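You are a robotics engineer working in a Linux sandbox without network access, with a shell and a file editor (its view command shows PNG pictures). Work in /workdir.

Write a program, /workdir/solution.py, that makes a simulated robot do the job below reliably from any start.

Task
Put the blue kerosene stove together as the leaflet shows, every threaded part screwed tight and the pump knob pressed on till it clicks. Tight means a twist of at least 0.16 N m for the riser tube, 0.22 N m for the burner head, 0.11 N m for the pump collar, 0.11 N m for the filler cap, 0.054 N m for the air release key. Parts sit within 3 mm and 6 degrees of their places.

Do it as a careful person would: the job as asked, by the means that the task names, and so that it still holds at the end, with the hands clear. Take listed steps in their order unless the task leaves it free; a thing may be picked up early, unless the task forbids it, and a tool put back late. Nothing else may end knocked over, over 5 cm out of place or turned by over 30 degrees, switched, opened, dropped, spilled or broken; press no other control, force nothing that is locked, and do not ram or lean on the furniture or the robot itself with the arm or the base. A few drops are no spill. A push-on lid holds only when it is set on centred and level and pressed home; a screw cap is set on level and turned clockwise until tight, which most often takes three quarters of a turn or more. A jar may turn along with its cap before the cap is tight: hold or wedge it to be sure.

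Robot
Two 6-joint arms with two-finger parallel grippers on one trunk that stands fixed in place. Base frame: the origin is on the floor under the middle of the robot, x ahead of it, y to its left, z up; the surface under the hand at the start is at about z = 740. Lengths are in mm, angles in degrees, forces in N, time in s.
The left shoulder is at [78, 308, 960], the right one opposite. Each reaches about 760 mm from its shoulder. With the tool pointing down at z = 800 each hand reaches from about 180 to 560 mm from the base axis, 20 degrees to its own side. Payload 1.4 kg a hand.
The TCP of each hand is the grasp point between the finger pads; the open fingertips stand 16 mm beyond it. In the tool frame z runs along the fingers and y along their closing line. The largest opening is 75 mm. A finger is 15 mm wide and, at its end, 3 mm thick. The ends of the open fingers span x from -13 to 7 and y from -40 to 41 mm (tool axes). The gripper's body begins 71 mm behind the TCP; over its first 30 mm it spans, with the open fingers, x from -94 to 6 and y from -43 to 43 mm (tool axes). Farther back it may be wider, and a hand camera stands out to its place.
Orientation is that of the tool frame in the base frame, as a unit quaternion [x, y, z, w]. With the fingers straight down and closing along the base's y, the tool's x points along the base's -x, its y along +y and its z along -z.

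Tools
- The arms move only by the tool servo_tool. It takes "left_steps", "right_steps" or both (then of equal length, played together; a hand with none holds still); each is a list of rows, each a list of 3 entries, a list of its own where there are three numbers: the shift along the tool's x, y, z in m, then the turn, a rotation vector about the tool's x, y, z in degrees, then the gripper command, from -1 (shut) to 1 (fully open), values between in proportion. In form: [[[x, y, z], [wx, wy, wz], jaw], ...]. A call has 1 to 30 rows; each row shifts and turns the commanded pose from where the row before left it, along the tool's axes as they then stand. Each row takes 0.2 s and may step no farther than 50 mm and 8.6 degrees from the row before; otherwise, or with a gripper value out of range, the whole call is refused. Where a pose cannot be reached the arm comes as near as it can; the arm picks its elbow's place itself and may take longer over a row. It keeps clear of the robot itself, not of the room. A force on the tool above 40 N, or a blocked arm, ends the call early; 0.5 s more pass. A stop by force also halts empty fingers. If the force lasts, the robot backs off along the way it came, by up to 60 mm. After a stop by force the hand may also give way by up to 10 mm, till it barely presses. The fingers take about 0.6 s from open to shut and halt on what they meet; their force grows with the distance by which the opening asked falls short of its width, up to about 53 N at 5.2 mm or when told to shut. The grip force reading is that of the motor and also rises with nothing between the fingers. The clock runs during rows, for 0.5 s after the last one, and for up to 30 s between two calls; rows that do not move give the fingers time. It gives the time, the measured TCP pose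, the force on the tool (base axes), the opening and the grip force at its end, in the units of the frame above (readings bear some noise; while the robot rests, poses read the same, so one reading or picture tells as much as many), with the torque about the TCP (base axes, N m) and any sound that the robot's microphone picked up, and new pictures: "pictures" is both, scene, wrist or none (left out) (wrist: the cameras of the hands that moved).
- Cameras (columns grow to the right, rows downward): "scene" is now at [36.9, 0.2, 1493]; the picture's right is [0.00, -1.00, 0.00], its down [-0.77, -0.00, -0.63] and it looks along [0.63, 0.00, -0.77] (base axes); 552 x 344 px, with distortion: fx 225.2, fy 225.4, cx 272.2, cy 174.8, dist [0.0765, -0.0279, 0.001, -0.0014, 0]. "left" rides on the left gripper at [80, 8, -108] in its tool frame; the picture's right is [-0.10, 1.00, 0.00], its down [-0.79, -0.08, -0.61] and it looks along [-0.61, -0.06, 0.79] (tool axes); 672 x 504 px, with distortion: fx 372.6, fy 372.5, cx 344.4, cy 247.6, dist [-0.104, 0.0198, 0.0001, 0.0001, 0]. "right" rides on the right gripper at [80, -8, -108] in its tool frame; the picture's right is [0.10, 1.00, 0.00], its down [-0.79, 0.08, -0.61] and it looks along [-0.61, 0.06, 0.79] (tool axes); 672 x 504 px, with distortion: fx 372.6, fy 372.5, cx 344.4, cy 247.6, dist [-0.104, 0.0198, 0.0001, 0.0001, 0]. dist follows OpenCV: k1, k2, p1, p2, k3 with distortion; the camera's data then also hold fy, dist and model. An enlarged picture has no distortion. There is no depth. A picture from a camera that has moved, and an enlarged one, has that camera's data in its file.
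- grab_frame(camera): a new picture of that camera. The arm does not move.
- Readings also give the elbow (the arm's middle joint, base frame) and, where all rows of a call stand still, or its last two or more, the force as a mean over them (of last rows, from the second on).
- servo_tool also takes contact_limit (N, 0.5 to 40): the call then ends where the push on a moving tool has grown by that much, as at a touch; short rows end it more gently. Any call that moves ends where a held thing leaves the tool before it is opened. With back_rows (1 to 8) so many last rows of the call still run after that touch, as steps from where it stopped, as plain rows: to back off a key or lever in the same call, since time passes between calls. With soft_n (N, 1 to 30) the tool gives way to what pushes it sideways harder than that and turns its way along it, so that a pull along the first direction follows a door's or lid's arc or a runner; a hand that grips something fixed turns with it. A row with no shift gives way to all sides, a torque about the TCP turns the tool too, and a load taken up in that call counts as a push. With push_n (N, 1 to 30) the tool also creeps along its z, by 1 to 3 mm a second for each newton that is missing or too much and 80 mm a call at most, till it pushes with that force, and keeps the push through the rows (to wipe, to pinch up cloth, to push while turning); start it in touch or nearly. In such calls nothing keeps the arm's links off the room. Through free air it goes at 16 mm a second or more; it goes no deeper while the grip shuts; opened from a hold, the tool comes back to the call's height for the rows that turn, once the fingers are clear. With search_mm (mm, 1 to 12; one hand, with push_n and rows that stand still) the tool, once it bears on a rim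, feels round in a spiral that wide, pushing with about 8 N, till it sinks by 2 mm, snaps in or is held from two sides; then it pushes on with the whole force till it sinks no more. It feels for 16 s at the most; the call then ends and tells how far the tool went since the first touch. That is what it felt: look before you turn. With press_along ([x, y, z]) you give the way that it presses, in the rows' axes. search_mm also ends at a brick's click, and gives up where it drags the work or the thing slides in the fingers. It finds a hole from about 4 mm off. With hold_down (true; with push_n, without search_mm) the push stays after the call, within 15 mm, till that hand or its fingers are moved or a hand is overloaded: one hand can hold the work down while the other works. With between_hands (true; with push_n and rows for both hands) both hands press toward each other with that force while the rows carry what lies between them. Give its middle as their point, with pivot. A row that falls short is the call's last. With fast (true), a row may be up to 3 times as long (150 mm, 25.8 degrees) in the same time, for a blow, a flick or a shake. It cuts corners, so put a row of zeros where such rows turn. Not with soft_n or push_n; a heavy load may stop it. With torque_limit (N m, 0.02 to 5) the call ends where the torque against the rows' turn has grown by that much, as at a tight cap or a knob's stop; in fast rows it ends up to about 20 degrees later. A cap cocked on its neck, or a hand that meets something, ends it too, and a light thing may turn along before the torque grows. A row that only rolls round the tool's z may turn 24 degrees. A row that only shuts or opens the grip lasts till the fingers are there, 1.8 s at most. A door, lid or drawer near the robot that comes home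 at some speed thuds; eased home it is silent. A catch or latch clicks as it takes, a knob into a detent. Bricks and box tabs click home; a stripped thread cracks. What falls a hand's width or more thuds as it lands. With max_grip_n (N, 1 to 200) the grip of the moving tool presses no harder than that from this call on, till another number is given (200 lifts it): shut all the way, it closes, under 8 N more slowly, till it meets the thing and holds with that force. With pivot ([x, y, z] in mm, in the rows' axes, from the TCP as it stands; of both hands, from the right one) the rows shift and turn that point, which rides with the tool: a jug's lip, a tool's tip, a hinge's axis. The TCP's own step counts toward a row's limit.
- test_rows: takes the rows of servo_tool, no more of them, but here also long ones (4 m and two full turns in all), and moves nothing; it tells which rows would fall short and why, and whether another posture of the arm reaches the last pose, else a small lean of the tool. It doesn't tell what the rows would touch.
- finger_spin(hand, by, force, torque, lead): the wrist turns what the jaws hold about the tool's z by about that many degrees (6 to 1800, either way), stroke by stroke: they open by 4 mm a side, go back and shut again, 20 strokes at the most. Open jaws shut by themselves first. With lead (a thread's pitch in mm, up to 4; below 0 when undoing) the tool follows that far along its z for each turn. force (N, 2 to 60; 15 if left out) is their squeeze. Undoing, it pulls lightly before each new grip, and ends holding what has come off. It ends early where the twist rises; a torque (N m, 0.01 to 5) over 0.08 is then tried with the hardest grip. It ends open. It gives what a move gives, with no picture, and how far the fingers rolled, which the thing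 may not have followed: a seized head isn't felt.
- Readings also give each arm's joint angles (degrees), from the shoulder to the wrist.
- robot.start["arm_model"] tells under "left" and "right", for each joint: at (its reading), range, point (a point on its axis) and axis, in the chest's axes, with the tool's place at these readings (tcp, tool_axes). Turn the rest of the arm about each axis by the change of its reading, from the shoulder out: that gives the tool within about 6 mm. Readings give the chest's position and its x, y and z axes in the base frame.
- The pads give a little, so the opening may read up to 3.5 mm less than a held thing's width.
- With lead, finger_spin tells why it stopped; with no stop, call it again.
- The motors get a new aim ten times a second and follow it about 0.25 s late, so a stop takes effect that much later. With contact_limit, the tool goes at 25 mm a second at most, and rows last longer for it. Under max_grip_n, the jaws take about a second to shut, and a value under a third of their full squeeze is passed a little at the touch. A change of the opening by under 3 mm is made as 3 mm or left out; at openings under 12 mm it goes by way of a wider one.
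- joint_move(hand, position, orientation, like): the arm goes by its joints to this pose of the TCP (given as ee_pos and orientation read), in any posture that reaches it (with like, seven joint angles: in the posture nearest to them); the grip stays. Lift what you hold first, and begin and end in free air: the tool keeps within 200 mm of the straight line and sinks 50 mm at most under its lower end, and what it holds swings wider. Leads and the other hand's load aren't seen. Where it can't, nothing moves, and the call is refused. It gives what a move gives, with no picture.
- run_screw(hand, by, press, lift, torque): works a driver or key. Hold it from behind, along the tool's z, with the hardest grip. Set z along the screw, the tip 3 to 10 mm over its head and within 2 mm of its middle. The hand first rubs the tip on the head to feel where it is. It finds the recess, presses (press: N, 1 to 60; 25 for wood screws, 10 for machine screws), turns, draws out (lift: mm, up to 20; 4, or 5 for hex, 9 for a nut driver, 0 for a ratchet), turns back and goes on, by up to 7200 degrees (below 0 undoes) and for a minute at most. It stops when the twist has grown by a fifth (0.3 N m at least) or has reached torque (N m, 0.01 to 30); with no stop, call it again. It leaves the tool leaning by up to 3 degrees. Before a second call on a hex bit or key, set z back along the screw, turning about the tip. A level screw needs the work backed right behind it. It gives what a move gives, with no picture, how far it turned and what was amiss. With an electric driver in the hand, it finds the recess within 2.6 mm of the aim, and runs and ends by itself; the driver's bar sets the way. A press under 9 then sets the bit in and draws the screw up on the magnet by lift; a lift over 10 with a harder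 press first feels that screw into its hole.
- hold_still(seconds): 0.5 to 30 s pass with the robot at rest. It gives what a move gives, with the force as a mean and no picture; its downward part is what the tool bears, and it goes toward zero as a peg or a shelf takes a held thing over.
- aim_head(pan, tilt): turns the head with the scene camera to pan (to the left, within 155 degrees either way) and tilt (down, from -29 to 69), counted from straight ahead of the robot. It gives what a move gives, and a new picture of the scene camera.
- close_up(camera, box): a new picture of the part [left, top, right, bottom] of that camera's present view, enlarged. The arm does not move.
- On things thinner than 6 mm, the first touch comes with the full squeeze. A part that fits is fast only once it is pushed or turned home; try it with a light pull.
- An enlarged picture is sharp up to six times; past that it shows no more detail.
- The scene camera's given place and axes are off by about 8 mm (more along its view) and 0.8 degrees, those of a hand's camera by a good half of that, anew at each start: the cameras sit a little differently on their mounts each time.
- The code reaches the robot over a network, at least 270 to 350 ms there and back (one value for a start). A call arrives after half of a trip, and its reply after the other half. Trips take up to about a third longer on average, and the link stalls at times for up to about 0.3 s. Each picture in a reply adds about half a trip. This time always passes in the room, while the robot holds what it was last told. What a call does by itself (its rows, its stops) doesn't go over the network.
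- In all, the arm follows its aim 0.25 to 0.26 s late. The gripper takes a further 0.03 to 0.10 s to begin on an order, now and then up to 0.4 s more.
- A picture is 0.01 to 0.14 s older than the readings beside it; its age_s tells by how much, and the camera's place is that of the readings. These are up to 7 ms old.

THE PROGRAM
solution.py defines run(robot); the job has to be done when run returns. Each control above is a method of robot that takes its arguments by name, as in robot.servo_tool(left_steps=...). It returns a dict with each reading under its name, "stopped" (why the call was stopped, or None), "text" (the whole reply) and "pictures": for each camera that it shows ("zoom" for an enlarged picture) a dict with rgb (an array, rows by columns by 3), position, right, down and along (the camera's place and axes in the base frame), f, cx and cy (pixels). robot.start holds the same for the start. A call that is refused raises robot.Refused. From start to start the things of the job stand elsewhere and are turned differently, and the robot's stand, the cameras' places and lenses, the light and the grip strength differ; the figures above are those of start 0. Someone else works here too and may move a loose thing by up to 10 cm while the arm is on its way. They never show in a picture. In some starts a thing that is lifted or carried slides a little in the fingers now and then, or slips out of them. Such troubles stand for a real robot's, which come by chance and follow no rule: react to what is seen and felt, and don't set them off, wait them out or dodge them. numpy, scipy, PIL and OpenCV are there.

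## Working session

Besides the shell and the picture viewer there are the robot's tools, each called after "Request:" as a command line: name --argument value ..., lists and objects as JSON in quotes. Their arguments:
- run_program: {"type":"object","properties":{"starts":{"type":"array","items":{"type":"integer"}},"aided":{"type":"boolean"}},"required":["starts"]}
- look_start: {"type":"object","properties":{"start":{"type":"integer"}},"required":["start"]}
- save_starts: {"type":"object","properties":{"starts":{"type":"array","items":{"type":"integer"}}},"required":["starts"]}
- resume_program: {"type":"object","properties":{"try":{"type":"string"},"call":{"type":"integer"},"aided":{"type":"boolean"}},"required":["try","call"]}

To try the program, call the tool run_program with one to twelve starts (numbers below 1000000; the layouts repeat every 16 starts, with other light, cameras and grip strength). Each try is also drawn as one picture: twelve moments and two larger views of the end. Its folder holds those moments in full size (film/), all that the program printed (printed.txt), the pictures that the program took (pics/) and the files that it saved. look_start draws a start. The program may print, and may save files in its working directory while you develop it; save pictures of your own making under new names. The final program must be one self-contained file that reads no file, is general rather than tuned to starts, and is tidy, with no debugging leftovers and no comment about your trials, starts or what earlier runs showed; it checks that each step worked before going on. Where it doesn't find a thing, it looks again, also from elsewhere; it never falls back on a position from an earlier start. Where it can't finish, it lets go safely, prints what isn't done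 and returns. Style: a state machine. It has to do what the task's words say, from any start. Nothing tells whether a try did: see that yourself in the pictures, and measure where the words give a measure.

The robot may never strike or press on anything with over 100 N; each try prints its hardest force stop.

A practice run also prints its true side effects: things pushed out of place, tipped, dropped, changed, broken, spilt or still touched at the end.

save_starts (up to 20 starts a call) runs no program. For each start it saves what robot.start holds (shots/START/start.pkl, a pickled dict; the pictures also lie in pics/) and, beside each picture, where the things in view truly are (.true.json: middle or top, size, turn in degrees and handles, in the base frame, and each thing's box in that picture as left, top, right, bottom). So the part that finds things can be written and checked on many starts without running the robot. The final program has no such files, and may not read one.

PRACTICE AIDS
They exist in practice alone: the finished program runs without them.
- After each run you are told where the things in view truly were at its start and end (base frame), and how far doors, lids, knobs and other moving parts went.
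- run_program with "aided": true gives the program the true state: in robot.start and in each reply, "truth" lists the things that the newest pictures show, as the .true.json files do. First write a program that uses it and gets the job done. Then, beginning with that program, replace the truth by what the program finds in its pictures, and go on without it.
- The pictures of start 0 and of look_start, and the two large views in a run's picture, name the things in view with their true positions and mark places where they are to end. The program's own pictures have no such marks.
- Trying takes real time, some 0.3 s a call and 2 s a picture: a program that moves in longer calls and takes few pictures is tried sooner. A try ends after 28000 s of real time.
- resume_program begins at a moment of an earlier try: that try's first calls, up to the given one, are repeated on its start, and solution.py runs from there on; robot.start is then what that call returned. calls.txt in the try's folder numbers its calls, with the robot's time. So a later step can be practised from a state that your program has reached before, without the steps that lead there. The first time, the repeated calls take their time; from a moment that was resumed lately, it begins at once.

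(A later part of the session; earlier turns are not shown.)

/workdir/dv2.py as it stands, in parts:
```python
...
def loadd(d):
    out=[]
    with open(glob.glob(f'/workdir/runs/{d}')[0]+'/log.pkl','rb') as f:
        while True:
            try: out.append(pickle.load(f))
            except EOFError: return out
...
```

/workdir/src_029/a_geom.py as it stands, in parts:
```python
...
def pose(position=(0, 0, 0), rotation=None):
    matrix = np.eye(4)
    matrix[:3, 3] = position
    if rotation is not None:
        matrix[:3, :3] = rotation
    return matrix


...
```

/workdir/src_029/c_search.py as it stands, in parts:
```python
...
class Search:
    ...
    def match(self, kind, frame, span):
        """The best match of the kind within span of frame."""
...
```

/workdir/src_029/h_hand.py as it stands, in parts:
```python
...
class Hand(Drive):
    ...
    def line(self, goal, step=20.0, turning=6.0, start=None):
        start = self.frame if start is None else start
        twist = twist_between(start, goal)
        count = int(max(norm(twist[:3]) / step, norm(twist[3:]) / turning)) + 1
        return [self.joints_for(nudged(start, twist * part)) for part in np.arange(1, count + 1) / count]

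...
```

```bash
cd /workdir && python3 tw.py '029_*' | cut -c1-210; python3 tw.py '028_*' | cut -c1-210; ls runs | head -80
```

```text
burner 527 true 1456 free 0.16..0.23 last 0.50 ssssssss.50/5 .69/4 .81/3
burner 533 true 1457 free 0.14..0.24 last 0.20 ssssssss.22/6 .35/6 .46/5 .65/3 .81/2
burner 539 true 1459 free 0.16..0.26 last 0.31 ssssssss.31/6 .48/5 .77/4 .73/4 .88/2
burner 541 true 1458 free 0.24..0.32 last 0.30 ssssssss.35/11 .43/5 .40/6 .70/3 .88/3
burner 542 true 1453 free 0.32..0.42 last 0.39 ssssssss.48/6 .50/5 .65/5 .76/5 .81/3
burner 543 true 1459 free 0.18..0.25 last 0.24 ssssssss.27/7 .48/5 .55/4 .73/3 .86/3
burner 544 true 1458 free 0.28..0.30 last 0.48 ssssssss.50/5 .63/4 .80/4 .87/3
burner 545 true 1454 free 0.21..0.28 last 0.21 ssssssss.23/5 .15/6 .25/5 .25/6 .27/6 .16/6 .18/6 .29/4 .47/4 .63/3 .71/3 .78/1 .85/1
burner 546 true 1460 free 0.17..0.24 last 0.26 ssssssss.19/7 .32/6 .36/5 .59/4 .68/4 .75/3 .86/2
burner 547 true 1457 free 0.16..0.29 last 0.37 ssssssss.36/6 .57/5 .70/4 .81/3
burner 548 true 1455 free 0.20..0.30 last 0.27 ssssssss.22/6 .22/7 .33/5 .50/5 .65/4 .73/3 .87/1
burner 549 true 1462 free 0.21..0.33 last 0.28 ssssssss.16/7 .37/6 .52/4 .66/4 .72/4 .85/2
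filler 527 true 1080 free 0.11..0.17 last 0.30 ssssss.28/7 .33/5 .42/5 .61/4 .55/0 .51/0 .75/0
filler 533 true 1080 free 0.08..0.20 last 0.30 ssssss.17/7 .19/6 .41/3 .43/0 .47/0 .63/0 .88/0
filler 539 true 1080 free 0.16..0.25 last 0.32 ssssss.31/7 .31/7 .56/4 .78/0 .90/0
filler 541 true 1081 free 0.27..0.30 last 0.41 ssssss.38/5 .38/6 .46/6 .83/1
filler 542 true  118 free 0.61..0.00 last 0.61 s.54/5 .49/6 .54/6 .48/6 .57/6
filler 543 true 1081 free 0.17..0.28 last 0.34 ssssss.29/7 .35/5 .39/6 .62/3 .82/0
filler 544 true 1080 free 0.24..0.31 last 0.36 ssssss.30/6 .39/6 .81/1
filler 545 true 1080 free 0.19..0.24 last 0.28 ssssss.24/6 .27/6 .34/5 .59/4 .77/0 .83/0
filler 546 true 1080 free 0.06..0.14 last 0.26 ssssss.28/6 .21/7 .25/5 .64/3 .81/0
filler 547 true 1081 free 0.19..0.22 last 0.36 ssssss.29/6 .29/6 .48/4 .68/0 .43/0 .40/0 .64/0 .85/0
filler 548 true 1079 free 0.16..0.27 last 0.39 ssssss.38/7 .32/6 .40/5 1.07/0
filler 549 true 1081 free 0.11..0.17 last 0.30 ssssss.26/7 .29/6 .75/3 1.04/0
pump c 527 true 1079 free 0.13..0.17 last 0.25 ssssss.26/6 .20/6 .41/3 .17/0 .49/0 .80/0 .75/0 .70/0 .57/0
pump c 533 true 1079 free 0.03..0.05 last 0.20 ssssss.15/5 .23/6 .19/0 .34/0 .62/0 .65/0 .70/0 .58/0 .59/0
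pump c 539 true 1081 free 0.12..0.21 last 0.31 ssssss.36/6 .39/6 .41/5 .65/2 .41/0 .60/0 .85/0
pump c 541 true 1080 free 0.27..0.35 last 0.44 ssssss.47/5 .57/5 .70/4 .63/0 .43/0
pump c 542 true   94 free 0.63..0.00 last 0.63 s.80/6
pump c 543 true 1081 free 0.18..0.22 last 0.21 ssssss.22/6 .32/5 .37/6 .42/5 .53/4 .52/0 .37/0 .63/0 .68/0 .76/0
pump c 544 true 1080 free 0.16..0.24 last 0.33 ssssss.44/6 .44/5 .60/4 .57/0 .38/0 .74/0 1.00/0
pump c 545 true 1081 free 0.14..0.25 last 0.31 ssssss.26/7 .32/6 .38/5 .66/1 .45/0 .64/0 .90/0
pump c 546 true 1081 free 0.10..0.20 last 0.24 ssssss.20/7 .18/6 .29/6 .27/5 .43/0 .26/0 .54/0 .76/0 .87/0
pump c 547 true 1080 free 0.14..0.22 last 0.38 ssssss.39/6 .62/4 .97/0
pump c 548 true 1080 free 0.15..0.21 last 0.38 ssssss.51/6 .47/5 .71/4 .57/0 .43/0
pump c 549 true 1079 free 0.11..0.17 last 0.38 ssssss.27/7 .52/2 .43/0 .47/0 .78/0 .90/0
riser  527 true 1439 free 0.14..0.29 last 0.39 sssssssss.53/5 .53/4 .88/2
riser  533 true 1440 free 0.14..0.24 last 0.40 sssssssss.47/6 .52/4 .89/3
riser  539 true 1440 free 0.19..0.29 last 0.40 sssssssss.54/6 .54/5 .95/1
riser  541 true 1441 free 0.17..0.25 last 0.44 sssssssss.52/6 .53/4 .76/3 1.19/0
riser  542 true 1441 free 0.36..0.46 last 0.62 sssssssss.77/5 .77/4 .92/4
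riser  543 true 1439 free 0.14..0.25 last 0.23 ssssss.18/2 .24/7 s.13/-6 .21/6 s.16/2 .20/6 s.24/5 .27/6 .20/6 .25/6 .22/2 .24/-5 .33/6 .33/5 .45/5 .47/4 .49/5 .55/4 1.08/1
riser  544 true 1441 free 0.17..0.31 last 0.24 sss.13/-2 .24/7 s.14/4 .19/7 s.23/1 .25/7 s.19/4 .19/7 s.19/2 .25/7 s.24/-7 .22/7 s.23/9 .25/6 .24/6 .22/7 .26/6 .29/7 .32/5 .43/6 .47/5 .54/4 .56/5 .87/2
riser  545 true 1438 free 0.23..0.34 last 0.47 sssssssss.53/6 .50/3 .93/2
riser  546 true 1439 free 0.12..0.24 last 0.42 sssssssss.48/5 .44/4 .98/1
riser  547 true 1441 free 0.13..0.23 last 0.25 sssssssss.30/6 .38/5 .42/5 .44/4 .87/2
riser  548 true 1441 free 0.25..0.34 last 0.41 sssssssss.54/5 .60/4 .70/4 1.14/0
riser  549 true 1441 free 0.13..0.26 last 0.43 sssssssss.54/6 .51/5 .87/2
burner 532 true 1458 free 0.17..0.25 last 0.34 ssssssss.30/6 .46/5 .63/4 .82/3
burner 533 true 1461 free 0.21..0.31 last 0.29 ssssssss.27/6 .41/5 .51/5 .57/4 .73/4 .96/2
burner 536 true 1453 free 0.20..0.29 last 0.33 ssssssss.20/7 .12/8 .13/7 .04/8 .10/7 .20/7 .20/7 .20/6 .29/6 .41/6 .50/5 .69/3 .83/3
burner 537 true 1456 free 0.19..0.29 last 0.24 ssssssss.07/3 .02/7 .05/7 -.02/8 -.05/8 .09/6 .24/6 .36/5 .53/4 .71/3 .82/3
burner 538 true 1457 free 0.20..0.30 last 0.40 ssssssss.45/6 .63/4 .69/3 .94/3
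burner 540 true 1461 free 0.13..0.21 last 0.22 ssssssss.13/8 .25/7 .39/5 .56/4 .78/3 .79/3 .86/3
filler 532 true 1081 free 0.11..0.22 last 0.30 ssssss.27/7 .29/6 .33/5 .38/6 .73/0 .86/0
filler 533 true 1081 free 0.23..0.29 last 0.35 ssssss.20/7 .35/6 .41/5 1.04/0
filler 536 true 1081 free 0.14..0.25 last 0.41 ssssss.54/5 .70/4 .90/0
filler 537 true 1081 free 0.12..0.18 last 0.33 ssssss.23/6 .21/6 .25/6 .55/1 .68/0 .63/0 1.08/0
filler 538 true 1080 free 0.19..0.25 last 0.35 ssssss.35/7 .39/5 .67/4 .97/0
filler 540 true 1079 free 0.11..0.22 last 0.33 ssssss.13/7 .17/6 .43/5 1.16/0
pump c 532 true 1080 free 0.09..0.15 last 0.33 ssssss.41/6 .31/6 .57/3 .41/0 .40/0 .71/0 .81/0
pump c 533 true 1081 free 0.12..0.23 last 0.26 ssssss.33/6 .37/5 .34/6 .63/3 .59/0 .35/0 .67/0 .88/0
pump c 536 true 1079 free 0.15..0.19 last 0.40 ssssss.38/6 .58/0 .47/0 .66/0 .87/0
pump c 537 true 1080 free 0.12..0.19 last 0.32 ssssss.33/7 .38/5 .51/5 .68/0 .58/0 .62/0 .92/0
pump c 538 true 1083 free 0.14..0.18 last 0.30 ssssss.34/7 .39/5 .43/6 .53/5 1.01/0
pump c 540 true 1080 free 0.12..0.23 last 0.36 ssssss.20/6 .23/6 .37/3 .20/0 .61/0 .82/0
riser  532 true 1440 free 0.17..0.26 last 0.41 sssssssss.51/5 .60/4 .65/4 1.13/0
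riser  533 true 1440 free 0.17..0.29 last 0.38 sssssssss.56/6 .59/4 .70/3 1.15/0
riser  536 true 1440 free 0.12..0.24 last 0.39 sssssssss.42/6 .47/4 .66/3 1.10/0
riser  537 true 1441 free 0.19..0.24 last 0.41 sssssssss.52/7 .50/5 1.00/1
riser  538 true 1440 free 0.19..0.25 last 0.39 sssssssss.46/7 .52/4 .97/2
riser  540 true 1439 free 0.12..0.19 last 0.37 sssssssss.51/6 .48/5 .99/1
002_start0
003_start0
004_start0
005_start0
006_start0
007_start0
008_start0
009_start0
010_start0
011_start0
012_start0
013_start0
013_start16
013_start32
013_start48
014_start0
014_start16
014_start32
014_start48
015_start101
015_start102
015_start103
015_start104
015_start105
015_start106
015_start107
015_start108
015_start109
015_start110
015_start111
015_start113
016_start0
016_start19
016_start21
016_start4
017_start208
017_start210
017_start211
017_start212
017_start213
017_start215
017_start216
017_start217
017_start218
017_start220
017_start221
017_start223
018_start304
018_start305
018_start306
018_start307
018_start308
018_start309
018_start311
018_start312
018_start313
018_start314
018_start317
018_start319
019_start305
019_start312
020_start305
020_start312
021_start320
021_start321
021_start322
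021_start323
021_start324
021_start325
021_start327
021_start328
021_start329
021_start330
021_start331
021_start333
022_start400
022_start401
022_start402
022_start403
022_start404
```

```bash
cd /workdir && cat replay.py; cat calls.py; cat xp3.py | head -120
```

```text
"job,m=replay('028_start533',71): runs that try's program on its logged replies up to a call"
import pickle,cv2,types,sys,numpy as np
sys.path.insert(0,'/workdir')
import devtap
class Stop(BaseException): pass
class Fake:
    class Refused(Exception): pass
    def __init__(s,d,stop):
        s.f=open(f'/workdir/runs/{d}/log.pkl','rb'); s.d=d; s.stop=stop; s.calls=0; s._n=0; s.last={}; s.start=s.next()[2]
    def next(s):
        while True:
            e=pickle.load(s.f)
            if not e[0].startswith('note'): break
        for p in e[2]['pictures'].values():
            p['rgb']=cv2.imread(f"/workdir/runs/{s.d}/p/"+p['file'].split('/')[-1])[:,:,::-1].copy(); s._n=p['n']
        s.last.update({a:b for a,b in e[2].items() if a in('time_s','truth')})
        return e
    def note(s,*a,**k): pass
    def __getattr__(s,name):
        def g(**k):
            s.calls+=1
            if s.calls>s.stop: raise Stop()
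            if not s.__dict__.get('ahead'): s.ahead=s.next()
            if s.ahead[2]['call']>s.calls: raise s.Refused('refused')
            e,s.ahead=s.ahead,None
            if e[0]!=name: print('DIVERGED',s.calls,name,e[0]); raise Stop()
            return e[2]
        return g
def replay(d,stop,src=None,loud=False):
    m=types.ModuleType('sol'); exec(compile(open(src or f'/workdir/runs/{d}/solution.py').read(),'sol','exec'),m.__dict__)
    r=Fake(d,stop); D=m.DEV; D.robot=r; say=D.say
    if not loud: D.say=lambda *a:None
    job=m.Job(r)
    try: job.run()
    except Stop: pass
    D.say=say
    return job,m
import sys; sys.path[:0]=['/workdir','/workdir/src','/tmp']
from dv2 import *
from devtap import fmt
run,t0,t1=sys.argv[1],float(sys.argv[2]),float(sys.argv[3]); side=sys.argv[4] if len(sys.argv)>4 else 'right'
for n,k,r in loadd(run):
    if 'time_s' in r and t0<=r['time_s']<=t1 and side+'_ee_pos' in r:
        sg=SIDES[side]; a=np.array(r[side+'_joint angles'])[[0,1,3,4,5,6]]-vec(0,0,0,0,90,0); a*=vec(-sg,1,1,1,sg,-sg)
        rows=k.get(side+'_steps',[])
        print(r['time_s'],n[:6],len(rows),'J',fmt(a.round()).replace('.0',''),'P',fmt(np.array(r[side+'_ee_pos'])),'F',fmt(np.array(r[side+'_wrist_force']).round()).replace('.0',''),'w',r[side+'_grip_width'],(r.get('stopped') or '')[:90],r.get('heard') or '', 'step',round(sum(norm(x[0]) for x in rows)*1000),round(sum(norm(x[1]) for x in rows)))
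import traceback, devlog, os
GROUPS=[SEATS[:5],SEATS[5:9],SEATS[9:11],SEATS[11:]]
def verdict(f,v):
    t=DEV.truth(f.name,f.seat.local[:2,3])
    ok=t!='-' and norm(t[1]-f.seat.local[:2,3])<2.5 and t[2]<f.seat.local[2,3]+f.seat.entry-1.2
    DEV.say(' VERDICT',f.name,bool(v),'truly',bool(ok))
def run(robot):
    devlog.Log.limit=3000 if 'mock' not in os.getcwd() else 4000; robot=DEV.begin(robot); job=Job(robot)
    DEV.hooks.update(verdict=verdict)
    for _ in range(4):
        try:
            try: job.run()
            except Exception: DEV.say(traceback.format_exc())
            job.finish()
        except devlog.Cut: DEV.say('CUT'); break
        except Exception: DEV.say(traceback.format_exc())
        if not job.seats or job.stage not in (job.fetch,job.check): break
        bad=next(g for g in GROUPS if job.seat in g); DEV.say('SKIP',job.seat.kind.name)
        job.seats=[s for s in job.seats if s not in bad]; job.setbacks=0; job.stage=job.fetch
```

```bash
cd /workdir && cat > rollf.py <<'E'
import sys,pickle,numpy as np
sys.path[:0]=['/workdir','/workdir/src','/tmp']
from dv2 import *
# wrist torque z reading and order lag from logs: rebuild the commanded pose from rows
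import types
from scipy.spatial.transform import Rotation
for run in sys.argv[1:]:
    aim=None; out=[]; prev=None
    for n,k,r in loadd(run):
        if 'right_ee_pos' not in r: continue
        P=pose(r['right_ee_pos'],Rotation.from_quat(r['right_orientation']).as_matrix())
        j=r['right_joint angles'][6]
        if n=='joint_move' and k['hand']=='right': aim=pose(k['position'],Rotation.from_quat(k['orientation']).as_matrix())
        elif n=='servo_tool' and k.get('right_steps') and aim is not None:
            for s in k['right_steps']: aim=aim@pose(np.array(s[0])*1000,Rotation.from_rotvec(np.radians(s[1])).as_matrix())
            if r['stopped']: aim=None
            elif prev is not None and abs(j-prev)>4:
                lag=np.degrees(Rotation.from_matrix(P[:3,:3].T@aim[:3,:3]).as_rotvec())
                out.append((r['time_s'],j-prev,lag[2],r['right_wrist_torque'][2],r['right_grip_width'],r['right_grip_force']))
        prev=j
    a=np.array(out)
    free=a[a[:,4]>55]
    print(run,len(a),len(free))
    for sg in (1,-1):
        s=free[np.sign(free[:,1])==sg]
        print('  way',sg,len(s),'lag',np.percentile(s[:,2],[10,50,90]).round(2),'torque',np.percentile(s[:,3],[10,50,90]).round(2))
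E
python3 rollf.py 029_start542 029_start541 029_start546 029_start533 029_start544; sed -n 1,60p src/h_hand.py
```

```text
029_start542 136 18
  way 1 7 lag [0.66 0.73 1.48] torque [0.01 0.03 0.06]
  way -1 11 lag [-0.65 -0.15  0.89] torque [-0.06 -0.04 -0.03]
029_start541 134 15
  way 1 7 lag [0.54 0.97 1.25] torque [-0.01  0.04  0.09]
  way -1 8 lag [-0.84 -0.24  0.01] torque [-0.1  -0.06 -0.04]
029_start546 130 14
  way 1 6 lag [0.3  0.78 1.02] torque [-0.01  0.02  0.07]
  way -1 8 lag [-0.82 -0.37 -0.21] torque [-0.07 -0.06 -0.02]
029_start533 125 15
  way 1 8 lag [0.45 0.82 1.01] torque [0.01 0.04 0.1 ]
  way -1 7 lag [-0.81 -0.57 -0.44] torque [-0.08 -0.06 -0.03]
029_start544 143 14
  way 1 5 lag [0.81 0.96 1.14] torque [0.04 0.05 0.07]
  way -1 9 lag [-1.08 -0.71 -0.57] torque [-0.11 -0.07 -0.04]
from g_bench import *


# ---------------------------------------------------------------------------
# An arm with its gripper and camera
# ---------------------------------------------------------------------------

ARM_ERRORS = {'offsets': ([0] * 6, [1, 1, 1, 2.5, 2.5, 2.5]),
              'backlash': ([0.19, 0.02, 0.02, 0.1, 0.15, 0.08], [0.05] * 6),
              'droop': ([0] * 6, [0.01, 0.5, 0.5, 0.5, 0.5, 0.5]),
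              'tool': ([0] * 6, [4, 4, 4, 1.5, 1.5, 1.5]),
              'base': ([0] * 6, [4, 4, 3, 0.4, 0.4, 0.7])}
CLEAR_SIGHT = unit(vec(-0.3, -0.02, 1))
OPEN = 75.0
PINCH = vec(-1, 0, 8)
WRIST_MOTORS, MOTOR_RADIUS = np.array([(0, 0, 0), (0, 0, -WRIST), (58, 0, -WRIST)]), 30.0
SLIDES = [vec(x, 0, z) for x, z in ((0, 0), (2, -8), (0, -4), (2, 6), (6, 0), (-6, 0))]


class Hand(Drive):
    """Poses here are where the tool truly is, as far as the belief tells."""

    def __init__(self, robot, side, bench):
        self.bench, self.belief = bench, bench.belief
        super().__init__(robot, side)
        self.unknowns = self.belief.add(*(np.ravel(column) for column in zip(*ARM_ERRORS.values())))
        self.lens = View(robot.start['pictures'][side])
        self.mount = inverse(read_pose(robot.start, side)) @ self.lens.told
        self.fingers = np.eye(4)
        self.parking = joints_for(self.base, pose((250, self.sign * 470, 985), tool_axes(self.sign * 40, 10)))

    @property
    def held(self):
        return next(iter(self.bench.load_of(self)), None)

    def send(self, rows, **options):
        width, going = self.width, super().send(rows, **options)
        if self.held and self.width < width - 3:
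            raise Trouble(f'the {self.held.kind.name} has slipped in the fingers')
        return going

    def model(self, joints, play):
        """The pose of the camera's bracket at this posture, as a function of the unknowns."""
        middle = apply(tool_at(self.base, joints), vec(-44, 0, -100))
        levers = joint_twists(self.base, joints, middle)[0][:, 2] / 300

        def bracket(values):
            offsets, backlash, droop, slant, footing = values[self.unknowns].reshape(5, 6)
            frame = tool_at(self.base, joints + offsets - backlash * play + droop * levers)
            return nudged(frame @ nudged(np.eye(4), slant), footing, self.base)
        return bracket

    def tool_for(self, joints, play=0):
        return self.model(joints, play)(self.belief.values) @ self.fingers

    @property
    def frame(self):
        return self.tool_for(self.joints, self.play)

    def joints_for(self, tool, play=0):
```

```bash
cd /workdir && cat > rollg.py <<'E'
import sys,pickle,numpy as np
sys.path[:0]=['/workdir','/workdir/src','/tmp']
from dv2 import *
from scipy.spatial.transform import Rotation
run,t0,t1=sys.argv[1],float(sys.argv[2]),float(sys.argv[3])
aim=None
for n,k,r in loadd(run):
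    if 'right_ee_pos' not in r: continue
    P=pose(r['right_ee_pos'],Rotation.from_quat(r['right_orientation']).as_matrix())
    if n=='joint_move' and k['hand']=='right': aim=pose(k['position'],Rotation.from_quat(k['orientation']).as_matrix())
    elif n=='servo_tool' and k.get('right_steps') and aim is not None:
        for s in k['right_steps']: aim=aim@pose(np.array(s[0])*1000,Rotation.from_rotvec(np.radians(s[1])).as_matrix())
        if r['stopped']: aim=None
    if t0<=r['time_s']<=t1 and aim is not None and n!='grab_frame' and n!='close_up':
        lag=np.degrees(Rotation.from_matrix(P[:3,:3].T@aim[:3,:3]).as_rotvec())
        print(r['time_s'],n[:5],len(k.get('right_steps',[])),'J',np.round(r['right_joint angles']).astype(int),'lag',lag.round(1),(aim[:3,3]-P[:3,3]).round(),'F',np.round(r['right_wrist_force']),'T',r['right_wrist_torque'],r['right_grip_width'],r['right_grip_force'])
E
python3 rollg.py 029_start542 1125 1290; echo; grep -n "stroke" runs/029_start546/dev.txt | sed -n 18,36p | cut -c1-120
```

```text
1126.6 servo 7 J [30 60  0 52 64 88  2] lag [ 0.5 -1.7  1.6] [ 2.  0. 23.] F [ 3.  3. -4.] T [0.1, -0.04, 0.02] 31.8 56.1
1130.1 servo 13 J [ 37  12   0 111  49  88   2] lag [-0.7  1.   1.2] [-5.  5. -8.] F [ 1. -1.  2.] T [-0.11, 0.04, 0.0] 31.8 55.9
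1133.5 servo 6 J [ 37   8   0 116  44  88   2] lag [-1.2 -1.5  0.7] [-3. 10.  5.] F [ 4.  2. -1.] T [-0.12, 0.0, 0.03] 31.8 55.3
1135.5 servo 6 J [ 36   8   0 116  43  87   2] lag [-0.6  0.7  0.8] [-6.  3.  2.] F [-0.  0. -1.] T [0.0, -0.07, -0.06] 31.8 56.2
1137.5 servo 6 J [ 36   8   0 116  44  86   2] lag [-0.6  0.6  0.9] [-5.  3.  1.] F [ 1.  1. -1.] T [0.03, -0.04, -0.04] 31.8 56.9
1139.6 servo 6 J [ 36   8   0 116  43  86   2] lag [-0.7  0.6  1.1] [-4.  3.  1.] F [ 0.  1. -1.] T [-0.03, -0.01, -0.09] 31.8 56.5
1141.6 servo 6 J [ 35   8   0 116  43  85   2] lag [-0.8  0.6  1.2] [-5.  3.  2.] F [ 1.  2. -1.] T [-0.02, -0.03, -0.05] 31.8 55.8
1143.2 servo 4 J [ 35  11   0 117  43  85   2] lag [-0.6  2.1  1.1] [-7.  2. -4.] F [-3. -0.  4.] T [0.01, -0.1, -0.04] 31.8 55.9
1144.4 servo 2 J [ 35  11   0 117  43  85   2] lag [-0.6  2.4  1.1] [-8.  2. -6.] F [-4. -1.  3.] T [-0.03, -0.15, -0.04] 31.8 56.1
1146.3 servo 5 J [ 35  11   0 116  42  85   1] lag [-0.6 -0.8  0.8] [ 4. 10. -5.] F [-4. -1.  2.] T [-0.13, 0.05, -0.03] 31.8 56.6
1148.1 servo 5 J [ 35  12   0 116  41  84   1] lag [-0.2 -1.5  0.9] [ 6. 10. -1.] F [-3. -2.  1.] T [-0.1, 0.09, -0.04] 31.8 55.9
1149.9 servo 5 J [ 35  12   0 116  41  85   1] lag [-0.3 -3.6  0.8] [13. 15.  1.] F [-4. -2.  1.] T [-0.04, 0.06, -0.02] 31.8 56.5
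1152.1 servo 7 J [ 35  12   0 117  41  84   1] lag [0.4 2.8 1.2] [ -7.  -3. -10.] F [-2.  2.  4.] T [-0.18, -0.01, -0.04] 31.8 56.4
1154.3 servo 7 J [ 37  17   0 111  47  86   2] lag [1.8 1.9 1. ] [ -1.   1. -16.] F [-4. -4.  8.] T [0.13, 0.02, 0.06] 32.2 55.8
1156.8 servo 8 J [ 30  10   0 120  46  89  84] lag [-1.7 -0.9  2.9] [2. 3. 3.] F [4. 3. 0.] T [0.14, -0.05, 0.09] 32.2 22.5
1161.6 servo 18 J [  45    7    0  123   46   88 -111] lag [1.6 0.5 0.8] [2. 5. 6.] F [2. 5. 0.] T [-0.27, 0.07, -0.08] 31.1 55.5
1163.1 servo 3 J [  46    8    0  122   46   88 -104] lag [-2.1 -1.6  2.4] [-7.  3. -5.] F [-4. -4.  1.] T [-0.02, -0.16, 0.07] 31.1 56.2
1164.5 servo 2 J [ 46   9   0 121  46  87 -98] lag [-2.1 -1.2  2. ] [-7.  3. -5.] F [-4. -4.  2.] T [0.08, -0.26, 0.08] 31.1 56.4
1165.7 servo 2 J [ 46  10   0 120  46  88 -92] lag [-2.2  0.   2.4] [-5.  1. -4.] F [-5. -4.  1.] T [0.17, -0.18, 0.07] 31.1 56.3
1166.9 servo 2 J [ 46  11   0 119  47  87 -86] lag [-2.1 -1.   2.1] [-7.  4. -5.] F [-4. -4.  2.] T [0.27, -0.13, 0.05] 31.1 56.2
1168.2 servo 2 J [ 45  12   0 118  47  87 -80] lag [-2.3 -0.8  2.6] [-8.  4. -5.] F [-3. -5.  2.] T [0.13, 0.11, 0.07] 31.1 56.4
1169.8 servo 3 J [ 45  12   0 118  47  88 -80] lag [-0.3 -0.6  0.8] [-4.  3.  0.] F [-1.  1.  1.] T [-0.05, -0.05, -0.09] 47.0 0.1
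1171.8 servo 6 J [ 44   7   0 112  58  88 -81] lag [ 1.2 -1.3  0.8] [-2.  7. 11.] F [-1.  0. -3.] T [0.01, -0.11, -0.05] 47.0 0.1
1173.4 servo 2 J [ 44   7   0 112  58  88 -81] lag [ 0.9 -1.4  1. ] [-2.  6.  9.] F [-0.  1. -3.] T [0.01, -0.1, -0.07] 75.1 0.0
1180.3 servo 21 J [-24  26   0 109  41  88  62] lag [ 0.2 -0.8  1.7] [-4. -2. -7.] F [-5.  3.  1.] T [0.1, 0.03, 0.04] 30.3 0.0
1183.1 servo 4 J [-24  28   0 109  38  88  62] lag [ 1.3 -0.7  0.8] [-12.  -2. -12.] F [-2.  2.  3.] T [0.12, 0.06, -0.03] 30.3 0.0
1185.3 servo 7 J [-24  33   0 110  30  88  62] lag [ 2.2 -0.2  1. ] [-17.   1. -14.] F [1. 0. 4.] T [0.1, 0.1, -0.05] 30.3 0.1
1186.5 servo 2 J [-25  33   0 111  30  88  61] lag [5.2 0.1 0.6] [-36.   7. -22.] F [ 5. -1. 10.] T [-0.05, 0.34, -0.08] 30.3 0.0
1187.8 servo 2 J [-25  32   0 112  29  88  61] lag [10.7  1.9 -0.6] [-61.  18. -27.] F [ 8. -4. 14.] T [0.04, 0.31, 0.01] 30.0 0.1
1189.0 servo 2 J [-25  32   0 112  29  88  61] lag [13.7  2.5 -0.7] [-77.  20. -30.] F [ 8. -3. 14.] T [0.04, 0.24, -0.06] 30.0 0.1
1190.2 servo 2 J [-25  32   0 113  29  88  61] lag [17.   3.3 -1.2] [-91.  24. -33.] F [10. -4. 14.] T [0.08, 0.23, 0.01] 30.0 0.0
1191.7 servo 2 J [-25  32   0 113  31  90  61] lag [13.7  3.4 -0.8] [-76.  23. -31.] F [ 7. -4. 17.] T [0.02, 0.11, 0.02] 0.0 43.0
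1192.7 servo 0 J [-25  32   0 113  31  90  61] lag [13.7  3.4 -0.8] [-76.  23. -31.] F [ 7. -3. 17.] T [0.05, 0.09, 0.03] 0.0 43.1
1194.5 servo 4 J [-25  32   0 112  31  89  61] lag [1.9 0.3 1.1] [-13.   6.  -7.] F [-6.  3.  1.] T [-0.05, -0.08, 0.02] 21.8 0.0
1196.5 servo 6 J [-25  28   0 106  42  89  61] lag [-0.8 -1.2  1.3] [-5.  2. 15.] F [ 1. -1. -4.] T [-0.05, -0.1, 0.1] 21.8 0.1
1197.5 servo 1 J [-25  28   0 106  42  89  61] lag [-0.7 -1.2  1.3] [-5.  2. 14.] F [ 0. -1. -4.] T [-0.01, -0.09, 0.04] 21.8 0.1
1199.6 servo 6 J [-25  34   0  95  47  89  41] lag [1.7 0.9 0.8] [-13.   3.  -6.] F [-5.  2.  1.] T [-0.01, -0.05, -0.03] 74.4 0.1
1205.7 servo 17 J [ -10   21    0  118   38   89 -107] lag [1.2 1.4 0.4] [-7.  2.  5.] F [ 7. -2. -0.] T [0.08, 0.07, -0.06] 30.0 0.0
1208.4 servo 3 J [ -10   21    0  120   35   89 -106] lag [-1.9  0.6  1.5] [-14.   5. -11.] F [ 0. -0.  3.] T [0.12, 0.1, 0.04] 30.0 0.0
1210.4 servo 6 J [ -10   27    0  122   27   89 -106] lag [-1.8  0.4  1.3] [-16.   5. -10.] F [-1. -1.  3.] T [0.08, 0.14, -0.01] 30.0 0.0
1211.6 servo 2 J [ -10   28    0  122   27   89 -106] lag [-1.8  0.6  1.5] [-15.   4. -10.] F [-1. -0.  3.] T [0.06, 0.06, 0.05] 30.0 0.0
1213.1 servo 2 J [ -10   28    0  122   27   90 -105] lag [-1.6  0.3  1.5] [-15.   3.  -9.] F [-1. -0.  3.] T [0.13, 0.1, 0.1] 4.1 56.3
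1215.3 servo 7 J [ -10   20    0  119   38   89 -105] lag [ 1.4 -0.4  0.6] [-2.  5. 12.] F [-0. -0. -5.] T [-0.09, -0.11, -0.05] 4.1 55.9
1219.1 servo 14 J [ 37   7   0 111  52  87   1] lag [-0.7 -1.4  1.6] [-3.  7.  3.] F [5. 4. 0.] T [-0.09, 0.1, 0.06] 4.1 56.1
1222.3 servo 4 J [ 36   7   0 112  51  87   3] lag [-0.8 -0.7  2.2] [ 4. 12. -1.] F [-4. -3. -1.] T [-0.13, 0.02, 0.06] 4.1 56.3
1224.3 servo 6 J [ 36   7   0 112  49  86   3] lag [-0.7  0.3  1.4] [-7.  3.  1.] F [1. 2. 1.] T [-0.02, -0.06, 0.01] 4.1 56.1
1226.3 servo 6 J [ 36   7   0 112  48  86   3] lag [-0.5  0.4  1.3] [-7.  2.  3.] F [2. 1. 0.] T [-0.06, -0.08, 0.0] 4.1 56.1
1227.9 servo 4 J [ 36   7   0 112  48  86   3] lag [-0.2  2.7  1.5] [-9.  0. -8.] F [-0.  1.  3.] T [0.03, -0.07, -0.04] 4.1 56.2
1229.2 servo 2 J [ 36   8   0 112  48  86   3] lag [-0.3  2.5  1.5] [-9.  1. -8.] F [-2.  0.  3.] T [-0.03, -0.05, 0.0] 4.1 55.8
1230.4 servo 2 J [ 36   8   0 112  48  86   3] lag [-0.2  2.7  1.5] [-9.  0. -8.] F [-1. -1.  2.] T [-0.02, 0.06, 0.01] 4.1 55.6
1231.6 servo 2 J [ 36   8   0 112  48  86   3] lag [-0.2  3.   1.5] [-10.   0. -10.] F [-0. -0.  3.] T [-0.03, 0.06, 0.02] 4.1 55.3
1232.8 servo 2 J [ 36   8   0 112  48  86   3] lag [-0.2  3.4  1.4] [-10.   0. -11.] F [-2.  0.  4.] T [-0.06, 0.07, -0.02] 4.1 55.5
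1234.6 servo 5 J [ 36   8   0 112  48  86   3] lag [-0.2  0.8  1.2] [-1.  6. -9.] F [-1. -1.  4.] T [-0.22, 0.25, 0.02] 4.1 55.9
1236.5 servo 5 J [ 36   8   0 112  48  86   3] lag [-0.3 -1.1  1.1] [ 6. 11. -7.] F [-4. -2.  3.] T [-0.19, 0.26, -0.06] 4.1 56.6
1238.3 servo 5 J [ 36   8   0 112  48  86   3] lag [-0.6 -3.2  1.1] [13. 16. -5.] F [-4. -3.  2.] T [-0.25, 0.23, -0.01] 4.1 55.8
1240.1 servo 5 J [ 36   8   0 112  47  86   3] lag [-0.8 -5.4  0.9] [20. 22. -2.] F [-5. -3.  2.] T [-0.23, 0.26, 0.03] 4.1 55.9
1242.5 servo 8 J [ 36   8   0 112  48  86   3] lag [0.4 2.8 1.4] [-10.  -4. -11.] F [3. 2. 6.] T [-0.2, 0.22, 0.03] 4.1 55.9
1245.2 servo 9 J [ 37  17   0 103  57  88   4] lag [1.1 2.8 1.5] [ -5.   1. -16.] F [-2. -2.  6.] T [0.13, -0.1, 0.09] 4.1 55.8
1247.2 servo 6 J [ 29  10   0 111  54  86  58] lag [0.6 0.9 2.3] [-8.  2. -1.] F [5. 4. 3.] T [-0.23, -0.05, 0.04] 4.4 17.5
1248.6 servo 3 J [ 28   8   0 114  54  86  70] lag [0.6 0.7 2.4] [-8.  1. -1.] F [5. 4. 3.] T [-0.14, -0.07, 0.09] 4.4 17.6
1255.6 servo 16 J [ 48   6   0 117  53  90 -90] lag [-0.7  0.1  0.9] [-8. -0.  3.] F [ 6.  5. -0.] T [-0.05, 0.15, -0.02] 4.4 18.4
1257.6 servo 6 J [ 43  16   0 105  57  89 -33] lag [-2.2  0.5  3. ] [-6.  6.  1.] F [-5. -5.  0.] T [-0.11, -0.12, 0.09] 4.4 16.7
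1259.7 servo 6 J [ 34  17   0 104  58  87  20] lag [-0.9  0.3  2.6] [-6.  3.  3.] F [5. 4. 1.] T [-0.04, -0.22, 0.05] 4.4 16.7
1261.7 servo 6 J [ 28   8   0 114  53  86  70] lag [0.4 0.5 2.7] [-7.  1.  2.] F [4. 5. 2.] T [-0.24, 0.01, 0.06] 4.4 16.8
1268.7 servo 16 J [ 48   6   0 117  53  90 -90] lag [-0.8  0.2  0.8] [-8. -0.  3.] F [6. 5. 0.] T [-0.07, 0.18, -0.03] 4.4 18.6
1270.8 servo 6 J [ 43  16   0 105  57  89 -33] lag [-2.3  0.6  2.9] [-6.  5.  1.] F [-5. -4. -0.] T [-0.07, -0.1, 0.1] 4.4 16.8
1272.8 servo 6 J [ 34  17   0 104  57  87  20] lag [-0.9  0.5  2.6] [-7.  3.  2.] F [6. 5. 1.] T [-0.07, -0.04, 0.07] 4.4 16.5
1274.9 servo 6 J [ 28   9   0 114  53  86  70] lag [0.1 0.5 3. ] [-7.  0.  1.] F [5. 4. 1.] T [-0.15, -0.16, 0.08] 4.4 16.7
1282.0 servo 16 J [ 48   6   0 117  53  90 -90] lag [-0.7  0.1  1. ] [-7. -0.  3.] F [ 5.  4. -0.] T [-0.05, 0.18, -0.01] 4.4 18.0
1284.1 servo 6 J [ 43  16   0 105  57  89 -34] lag [-2.3  0.8  3. ] [-6.  6.  1.] F [-3. -4.  0.] T [-0.19, 0.08, 0.06] 4.4 17.4
1286.1 servo 6 J [ 34  17   0 104  57  87  20] lag [-0.9  0.2  2.7] [-7.  3.  3.] F [ 4.  4. -0.] T [0.04, -0.24, 0.07] 4.4 16.7
1288.1 servo 6 J [ 28   9   0 114  53  86  70] lag [-0.1  0.5  2.8] [-7.  1.  2.] F [6. 5. 0.] T [-0.12, -0.01, 0.06] 4.4 16.6

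499:1064s c507 p97  stroke 90 h 1.4 tw 0.14 lag [0. 0. 0.] [.70 -2.8 1.8] .90 32.3 (T [164.8 -30.3] 109.0 133.0 162.0 0)
500:1073s c509 p97  stroke 301 h 1.2 tw 0.07 lag [0. 0. 0.] [-.06 -3.0 2.5] .87 31.7 (T [164.8 -30.3] 108.0 132.0 -45.0 
501:1082s c511 p97  stroke 512 h 0.6 tw 0.09 lag [-1.4  0.  -0.7] [-.08 -2.6 2.4] .79 31.5 (T [164.8 -30.3] 108.0 132.0 
502:1092s c513 p97  stroke 723 h 0.0 tw 0.07 lag [-2.6  0.  -1.8] [-.36 -2.4 -.07] .86 32.5 (T [164.8 -30.3] 107.0 131.0
503:1101s c515 p97  stroke 934 h -0.6 tw 0.06 lag [-3.7  0.  -1.7] [-.94 -1.1 -.44] .71 31.5 (T [164.8 -30.3] 107.0 131.
504:1110s c517 p97  stroke 1070 h -1.2 tw 0.26 lag [-3.8  0.  -1.8] [-1.5 -2.1 -.85] .32 31.5 (T [164.8 -30.3] 106.0 130
543:1176s c555 p102  stroke 62 h 1.0 tw 0.20 lag [0. 0. 0.] [.77 -2.8 1.6] .87 4.4 (T [164.9 -31.3] 127.0 149.0 60.0 0)
544:1178s c556 p102  stroke 75 h 0.8 tw 0.12 lag [0. 0. 0.] [.44 -2.7 1.4] .94 4.4 (T [164.9 -31.3] 127.0 149.0 47.0 0)
545:1187s c558 p102  stroke 137 h 0.7 tw 0.17 lag [0. 0. 0.] [-1.9 -2.1 2.1] .63 4.4 (T [164.8 -30.3] 127.0 149.0 -15.0 
546:1189s c559 p102  stroke 199 h 0.6 tw 0.23 lag [ 1.4  0.  -0.8] [-1.3 -2.2 2.2] .49 4.4 (T [164.9 -31.3] 127.0 149.0 
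547:1191s c560 p102  stroke 255 h 0.4 tw 0.19 lag [ 1.4  0.  -0.8] [-.59 -1.8 2.1] .48 4.4 (T [164.9 -31.3] 127.0 149.0 
548:1200s c562 p102  stroke 317 h 0.2 tw 0.18 lag [ 1.4  0.  -0.8] [-1.5 -1.5 .49] .55 4.4 (T [164.8 -30.3] 126.0 149.0 
549:1202s c563 p102  stroke 379 h 0.1 tw 0.22 lag [ 2.3  0.  -1. ] [.01 -2.1 .53] .60 4.4 (T [164.9 -31.3] 126.0 148.0 1
550:1205s c564 p102  stroke 435 h -0.1 tw 0.16 lag [ 2.3  0.  -1. ] [.35 -2.8 .41] .79 4.4 (T [164.9 -31.3] 126.0 148.0 
551:1214s c566 p102  stroke 497 h -0.3 tw 0.16 lag [ 2.3  0.  -1. ] [-.81 -.45 -.47] .46 4.4 (T [164.8 -30.3] 126.0 148.
552:1216s c567 p102  stroke 559 h -0.4 tw 0.20 lag [ 2.5  0.  -0.9] [1.2 -1.7 -.37] .76 4.4 (T [164.9 -31.3] 126.0 148.0
553:1218s c568 p102  stroke 615 h -0.6 tw 0.16 lag [ 2.5  0.  -0.9] [1.4 -3.7 -.50] 1.3 4.4 (T [164.9 -31.3] 126.0 148.0
554:1227s c570 p102  stroke 677 h -0.8 tw 0.15 lag [ 2.5  0.  -0.9] [-.62 .17 -.98] .28 4.4 (T [164.8 -30.3] 125.0 148.0
555:1229s c571 p102  stroke 739 h -0.9 tw 0.19 lag [ 2.4  0.  -0.8] [1.5 -1.6 -.96] .67 4.4 (T [164.9 -31.3] 125.0 147.0
```

```bash
cd /workdir && cat > rollh.py <<'E'
import sys,re,pickle,numpy as np,glob
sys.path[:0]=['/workdir','/workdir/src','/tmp']
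from dv2 import *
from scipy.spatial.transform import Rotation
import cv2
runs=sorted(glob.glob('runs/029_*'))+sorted(glob.glob('runs/028_*'))
W,H=400,300
im=np.full((H*5,W*4,3),255,np.uint8)
allr={}
for i,d in enumerate(runs):
    run=d.split('/')[1]; by={}
    for n,k,r in loadd(run):
        if 'right_ee_pos' in r: by[r['call']]=r
    rows=[];name=''
    for l in open(d+'/dev.txt'):
        m=re.match(r'(\d+)s c(\d+) p\d+ +(.*)',l)
        if not m: continue
        s=m[3]
        if s.startswith('====='): name=s[6:]
        t=re.match(r'stroke (\d+) h \S+ tw (\S+)',s); u=re.match(r'twist (\S+) at (\d+)',s)
        if t or u:
            r=by.get(int(m[2]))
            if r is None: continue
            z=Rotation.from_quat(r['right_orientation']).as_matrix()[:,2]
            rows.append((float(t[2]) if t else float(u[1]),np.dot(r['right_wrist_torque'],z),bool(t),['riser','burner','filler','air','pump'].index(name.split()[0]),float(t[1]) if t else float(u[2])))
    a=np.array(rows,float); allr[run]=a
    if not len(a): continue
    ox,oy=(i%4)*W,(i//4)*H
    f=lambda x,y:(int(ox+30+x*300),int(oy+H-40+y*400))
    for x in np.arange(0,1.21,.2): cv2.line(im,f(x,0),f(x,-.6),(220,220,220))
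    for y in np.arange(0,.61,.1): cv2.line(im,f(0,-y),f(1.2,-y),(220,220,220))
    for x,y,st,k,_ in a: cv2.circle(im,f(x,-abs(y)*np.sign(y)*np.sign(np.median(a[:,1]))),3,[(255,0,0),(0,160,0),(0,0,255),(0,0,0),(200,0,200)][int(k)],-1 if st else 1)
    c=np.polyfit(a[:,0],a[:,1],1)
    cv2.putText(im,f'{run} {c[0]:.2f} {c[1]:.2f} sd {np.std(np.polyval(c,a[:,0])-a[:,1]):.3f}',(ox+10,oy+18),0,.45,(0,0,0))
pickle.dump(allr,open('/tmp/allr.pkl','wb'))
cv2.imwrite('/tmp/roll.png',im)
E
python3 rollh.py
```

```text
(no output)
```

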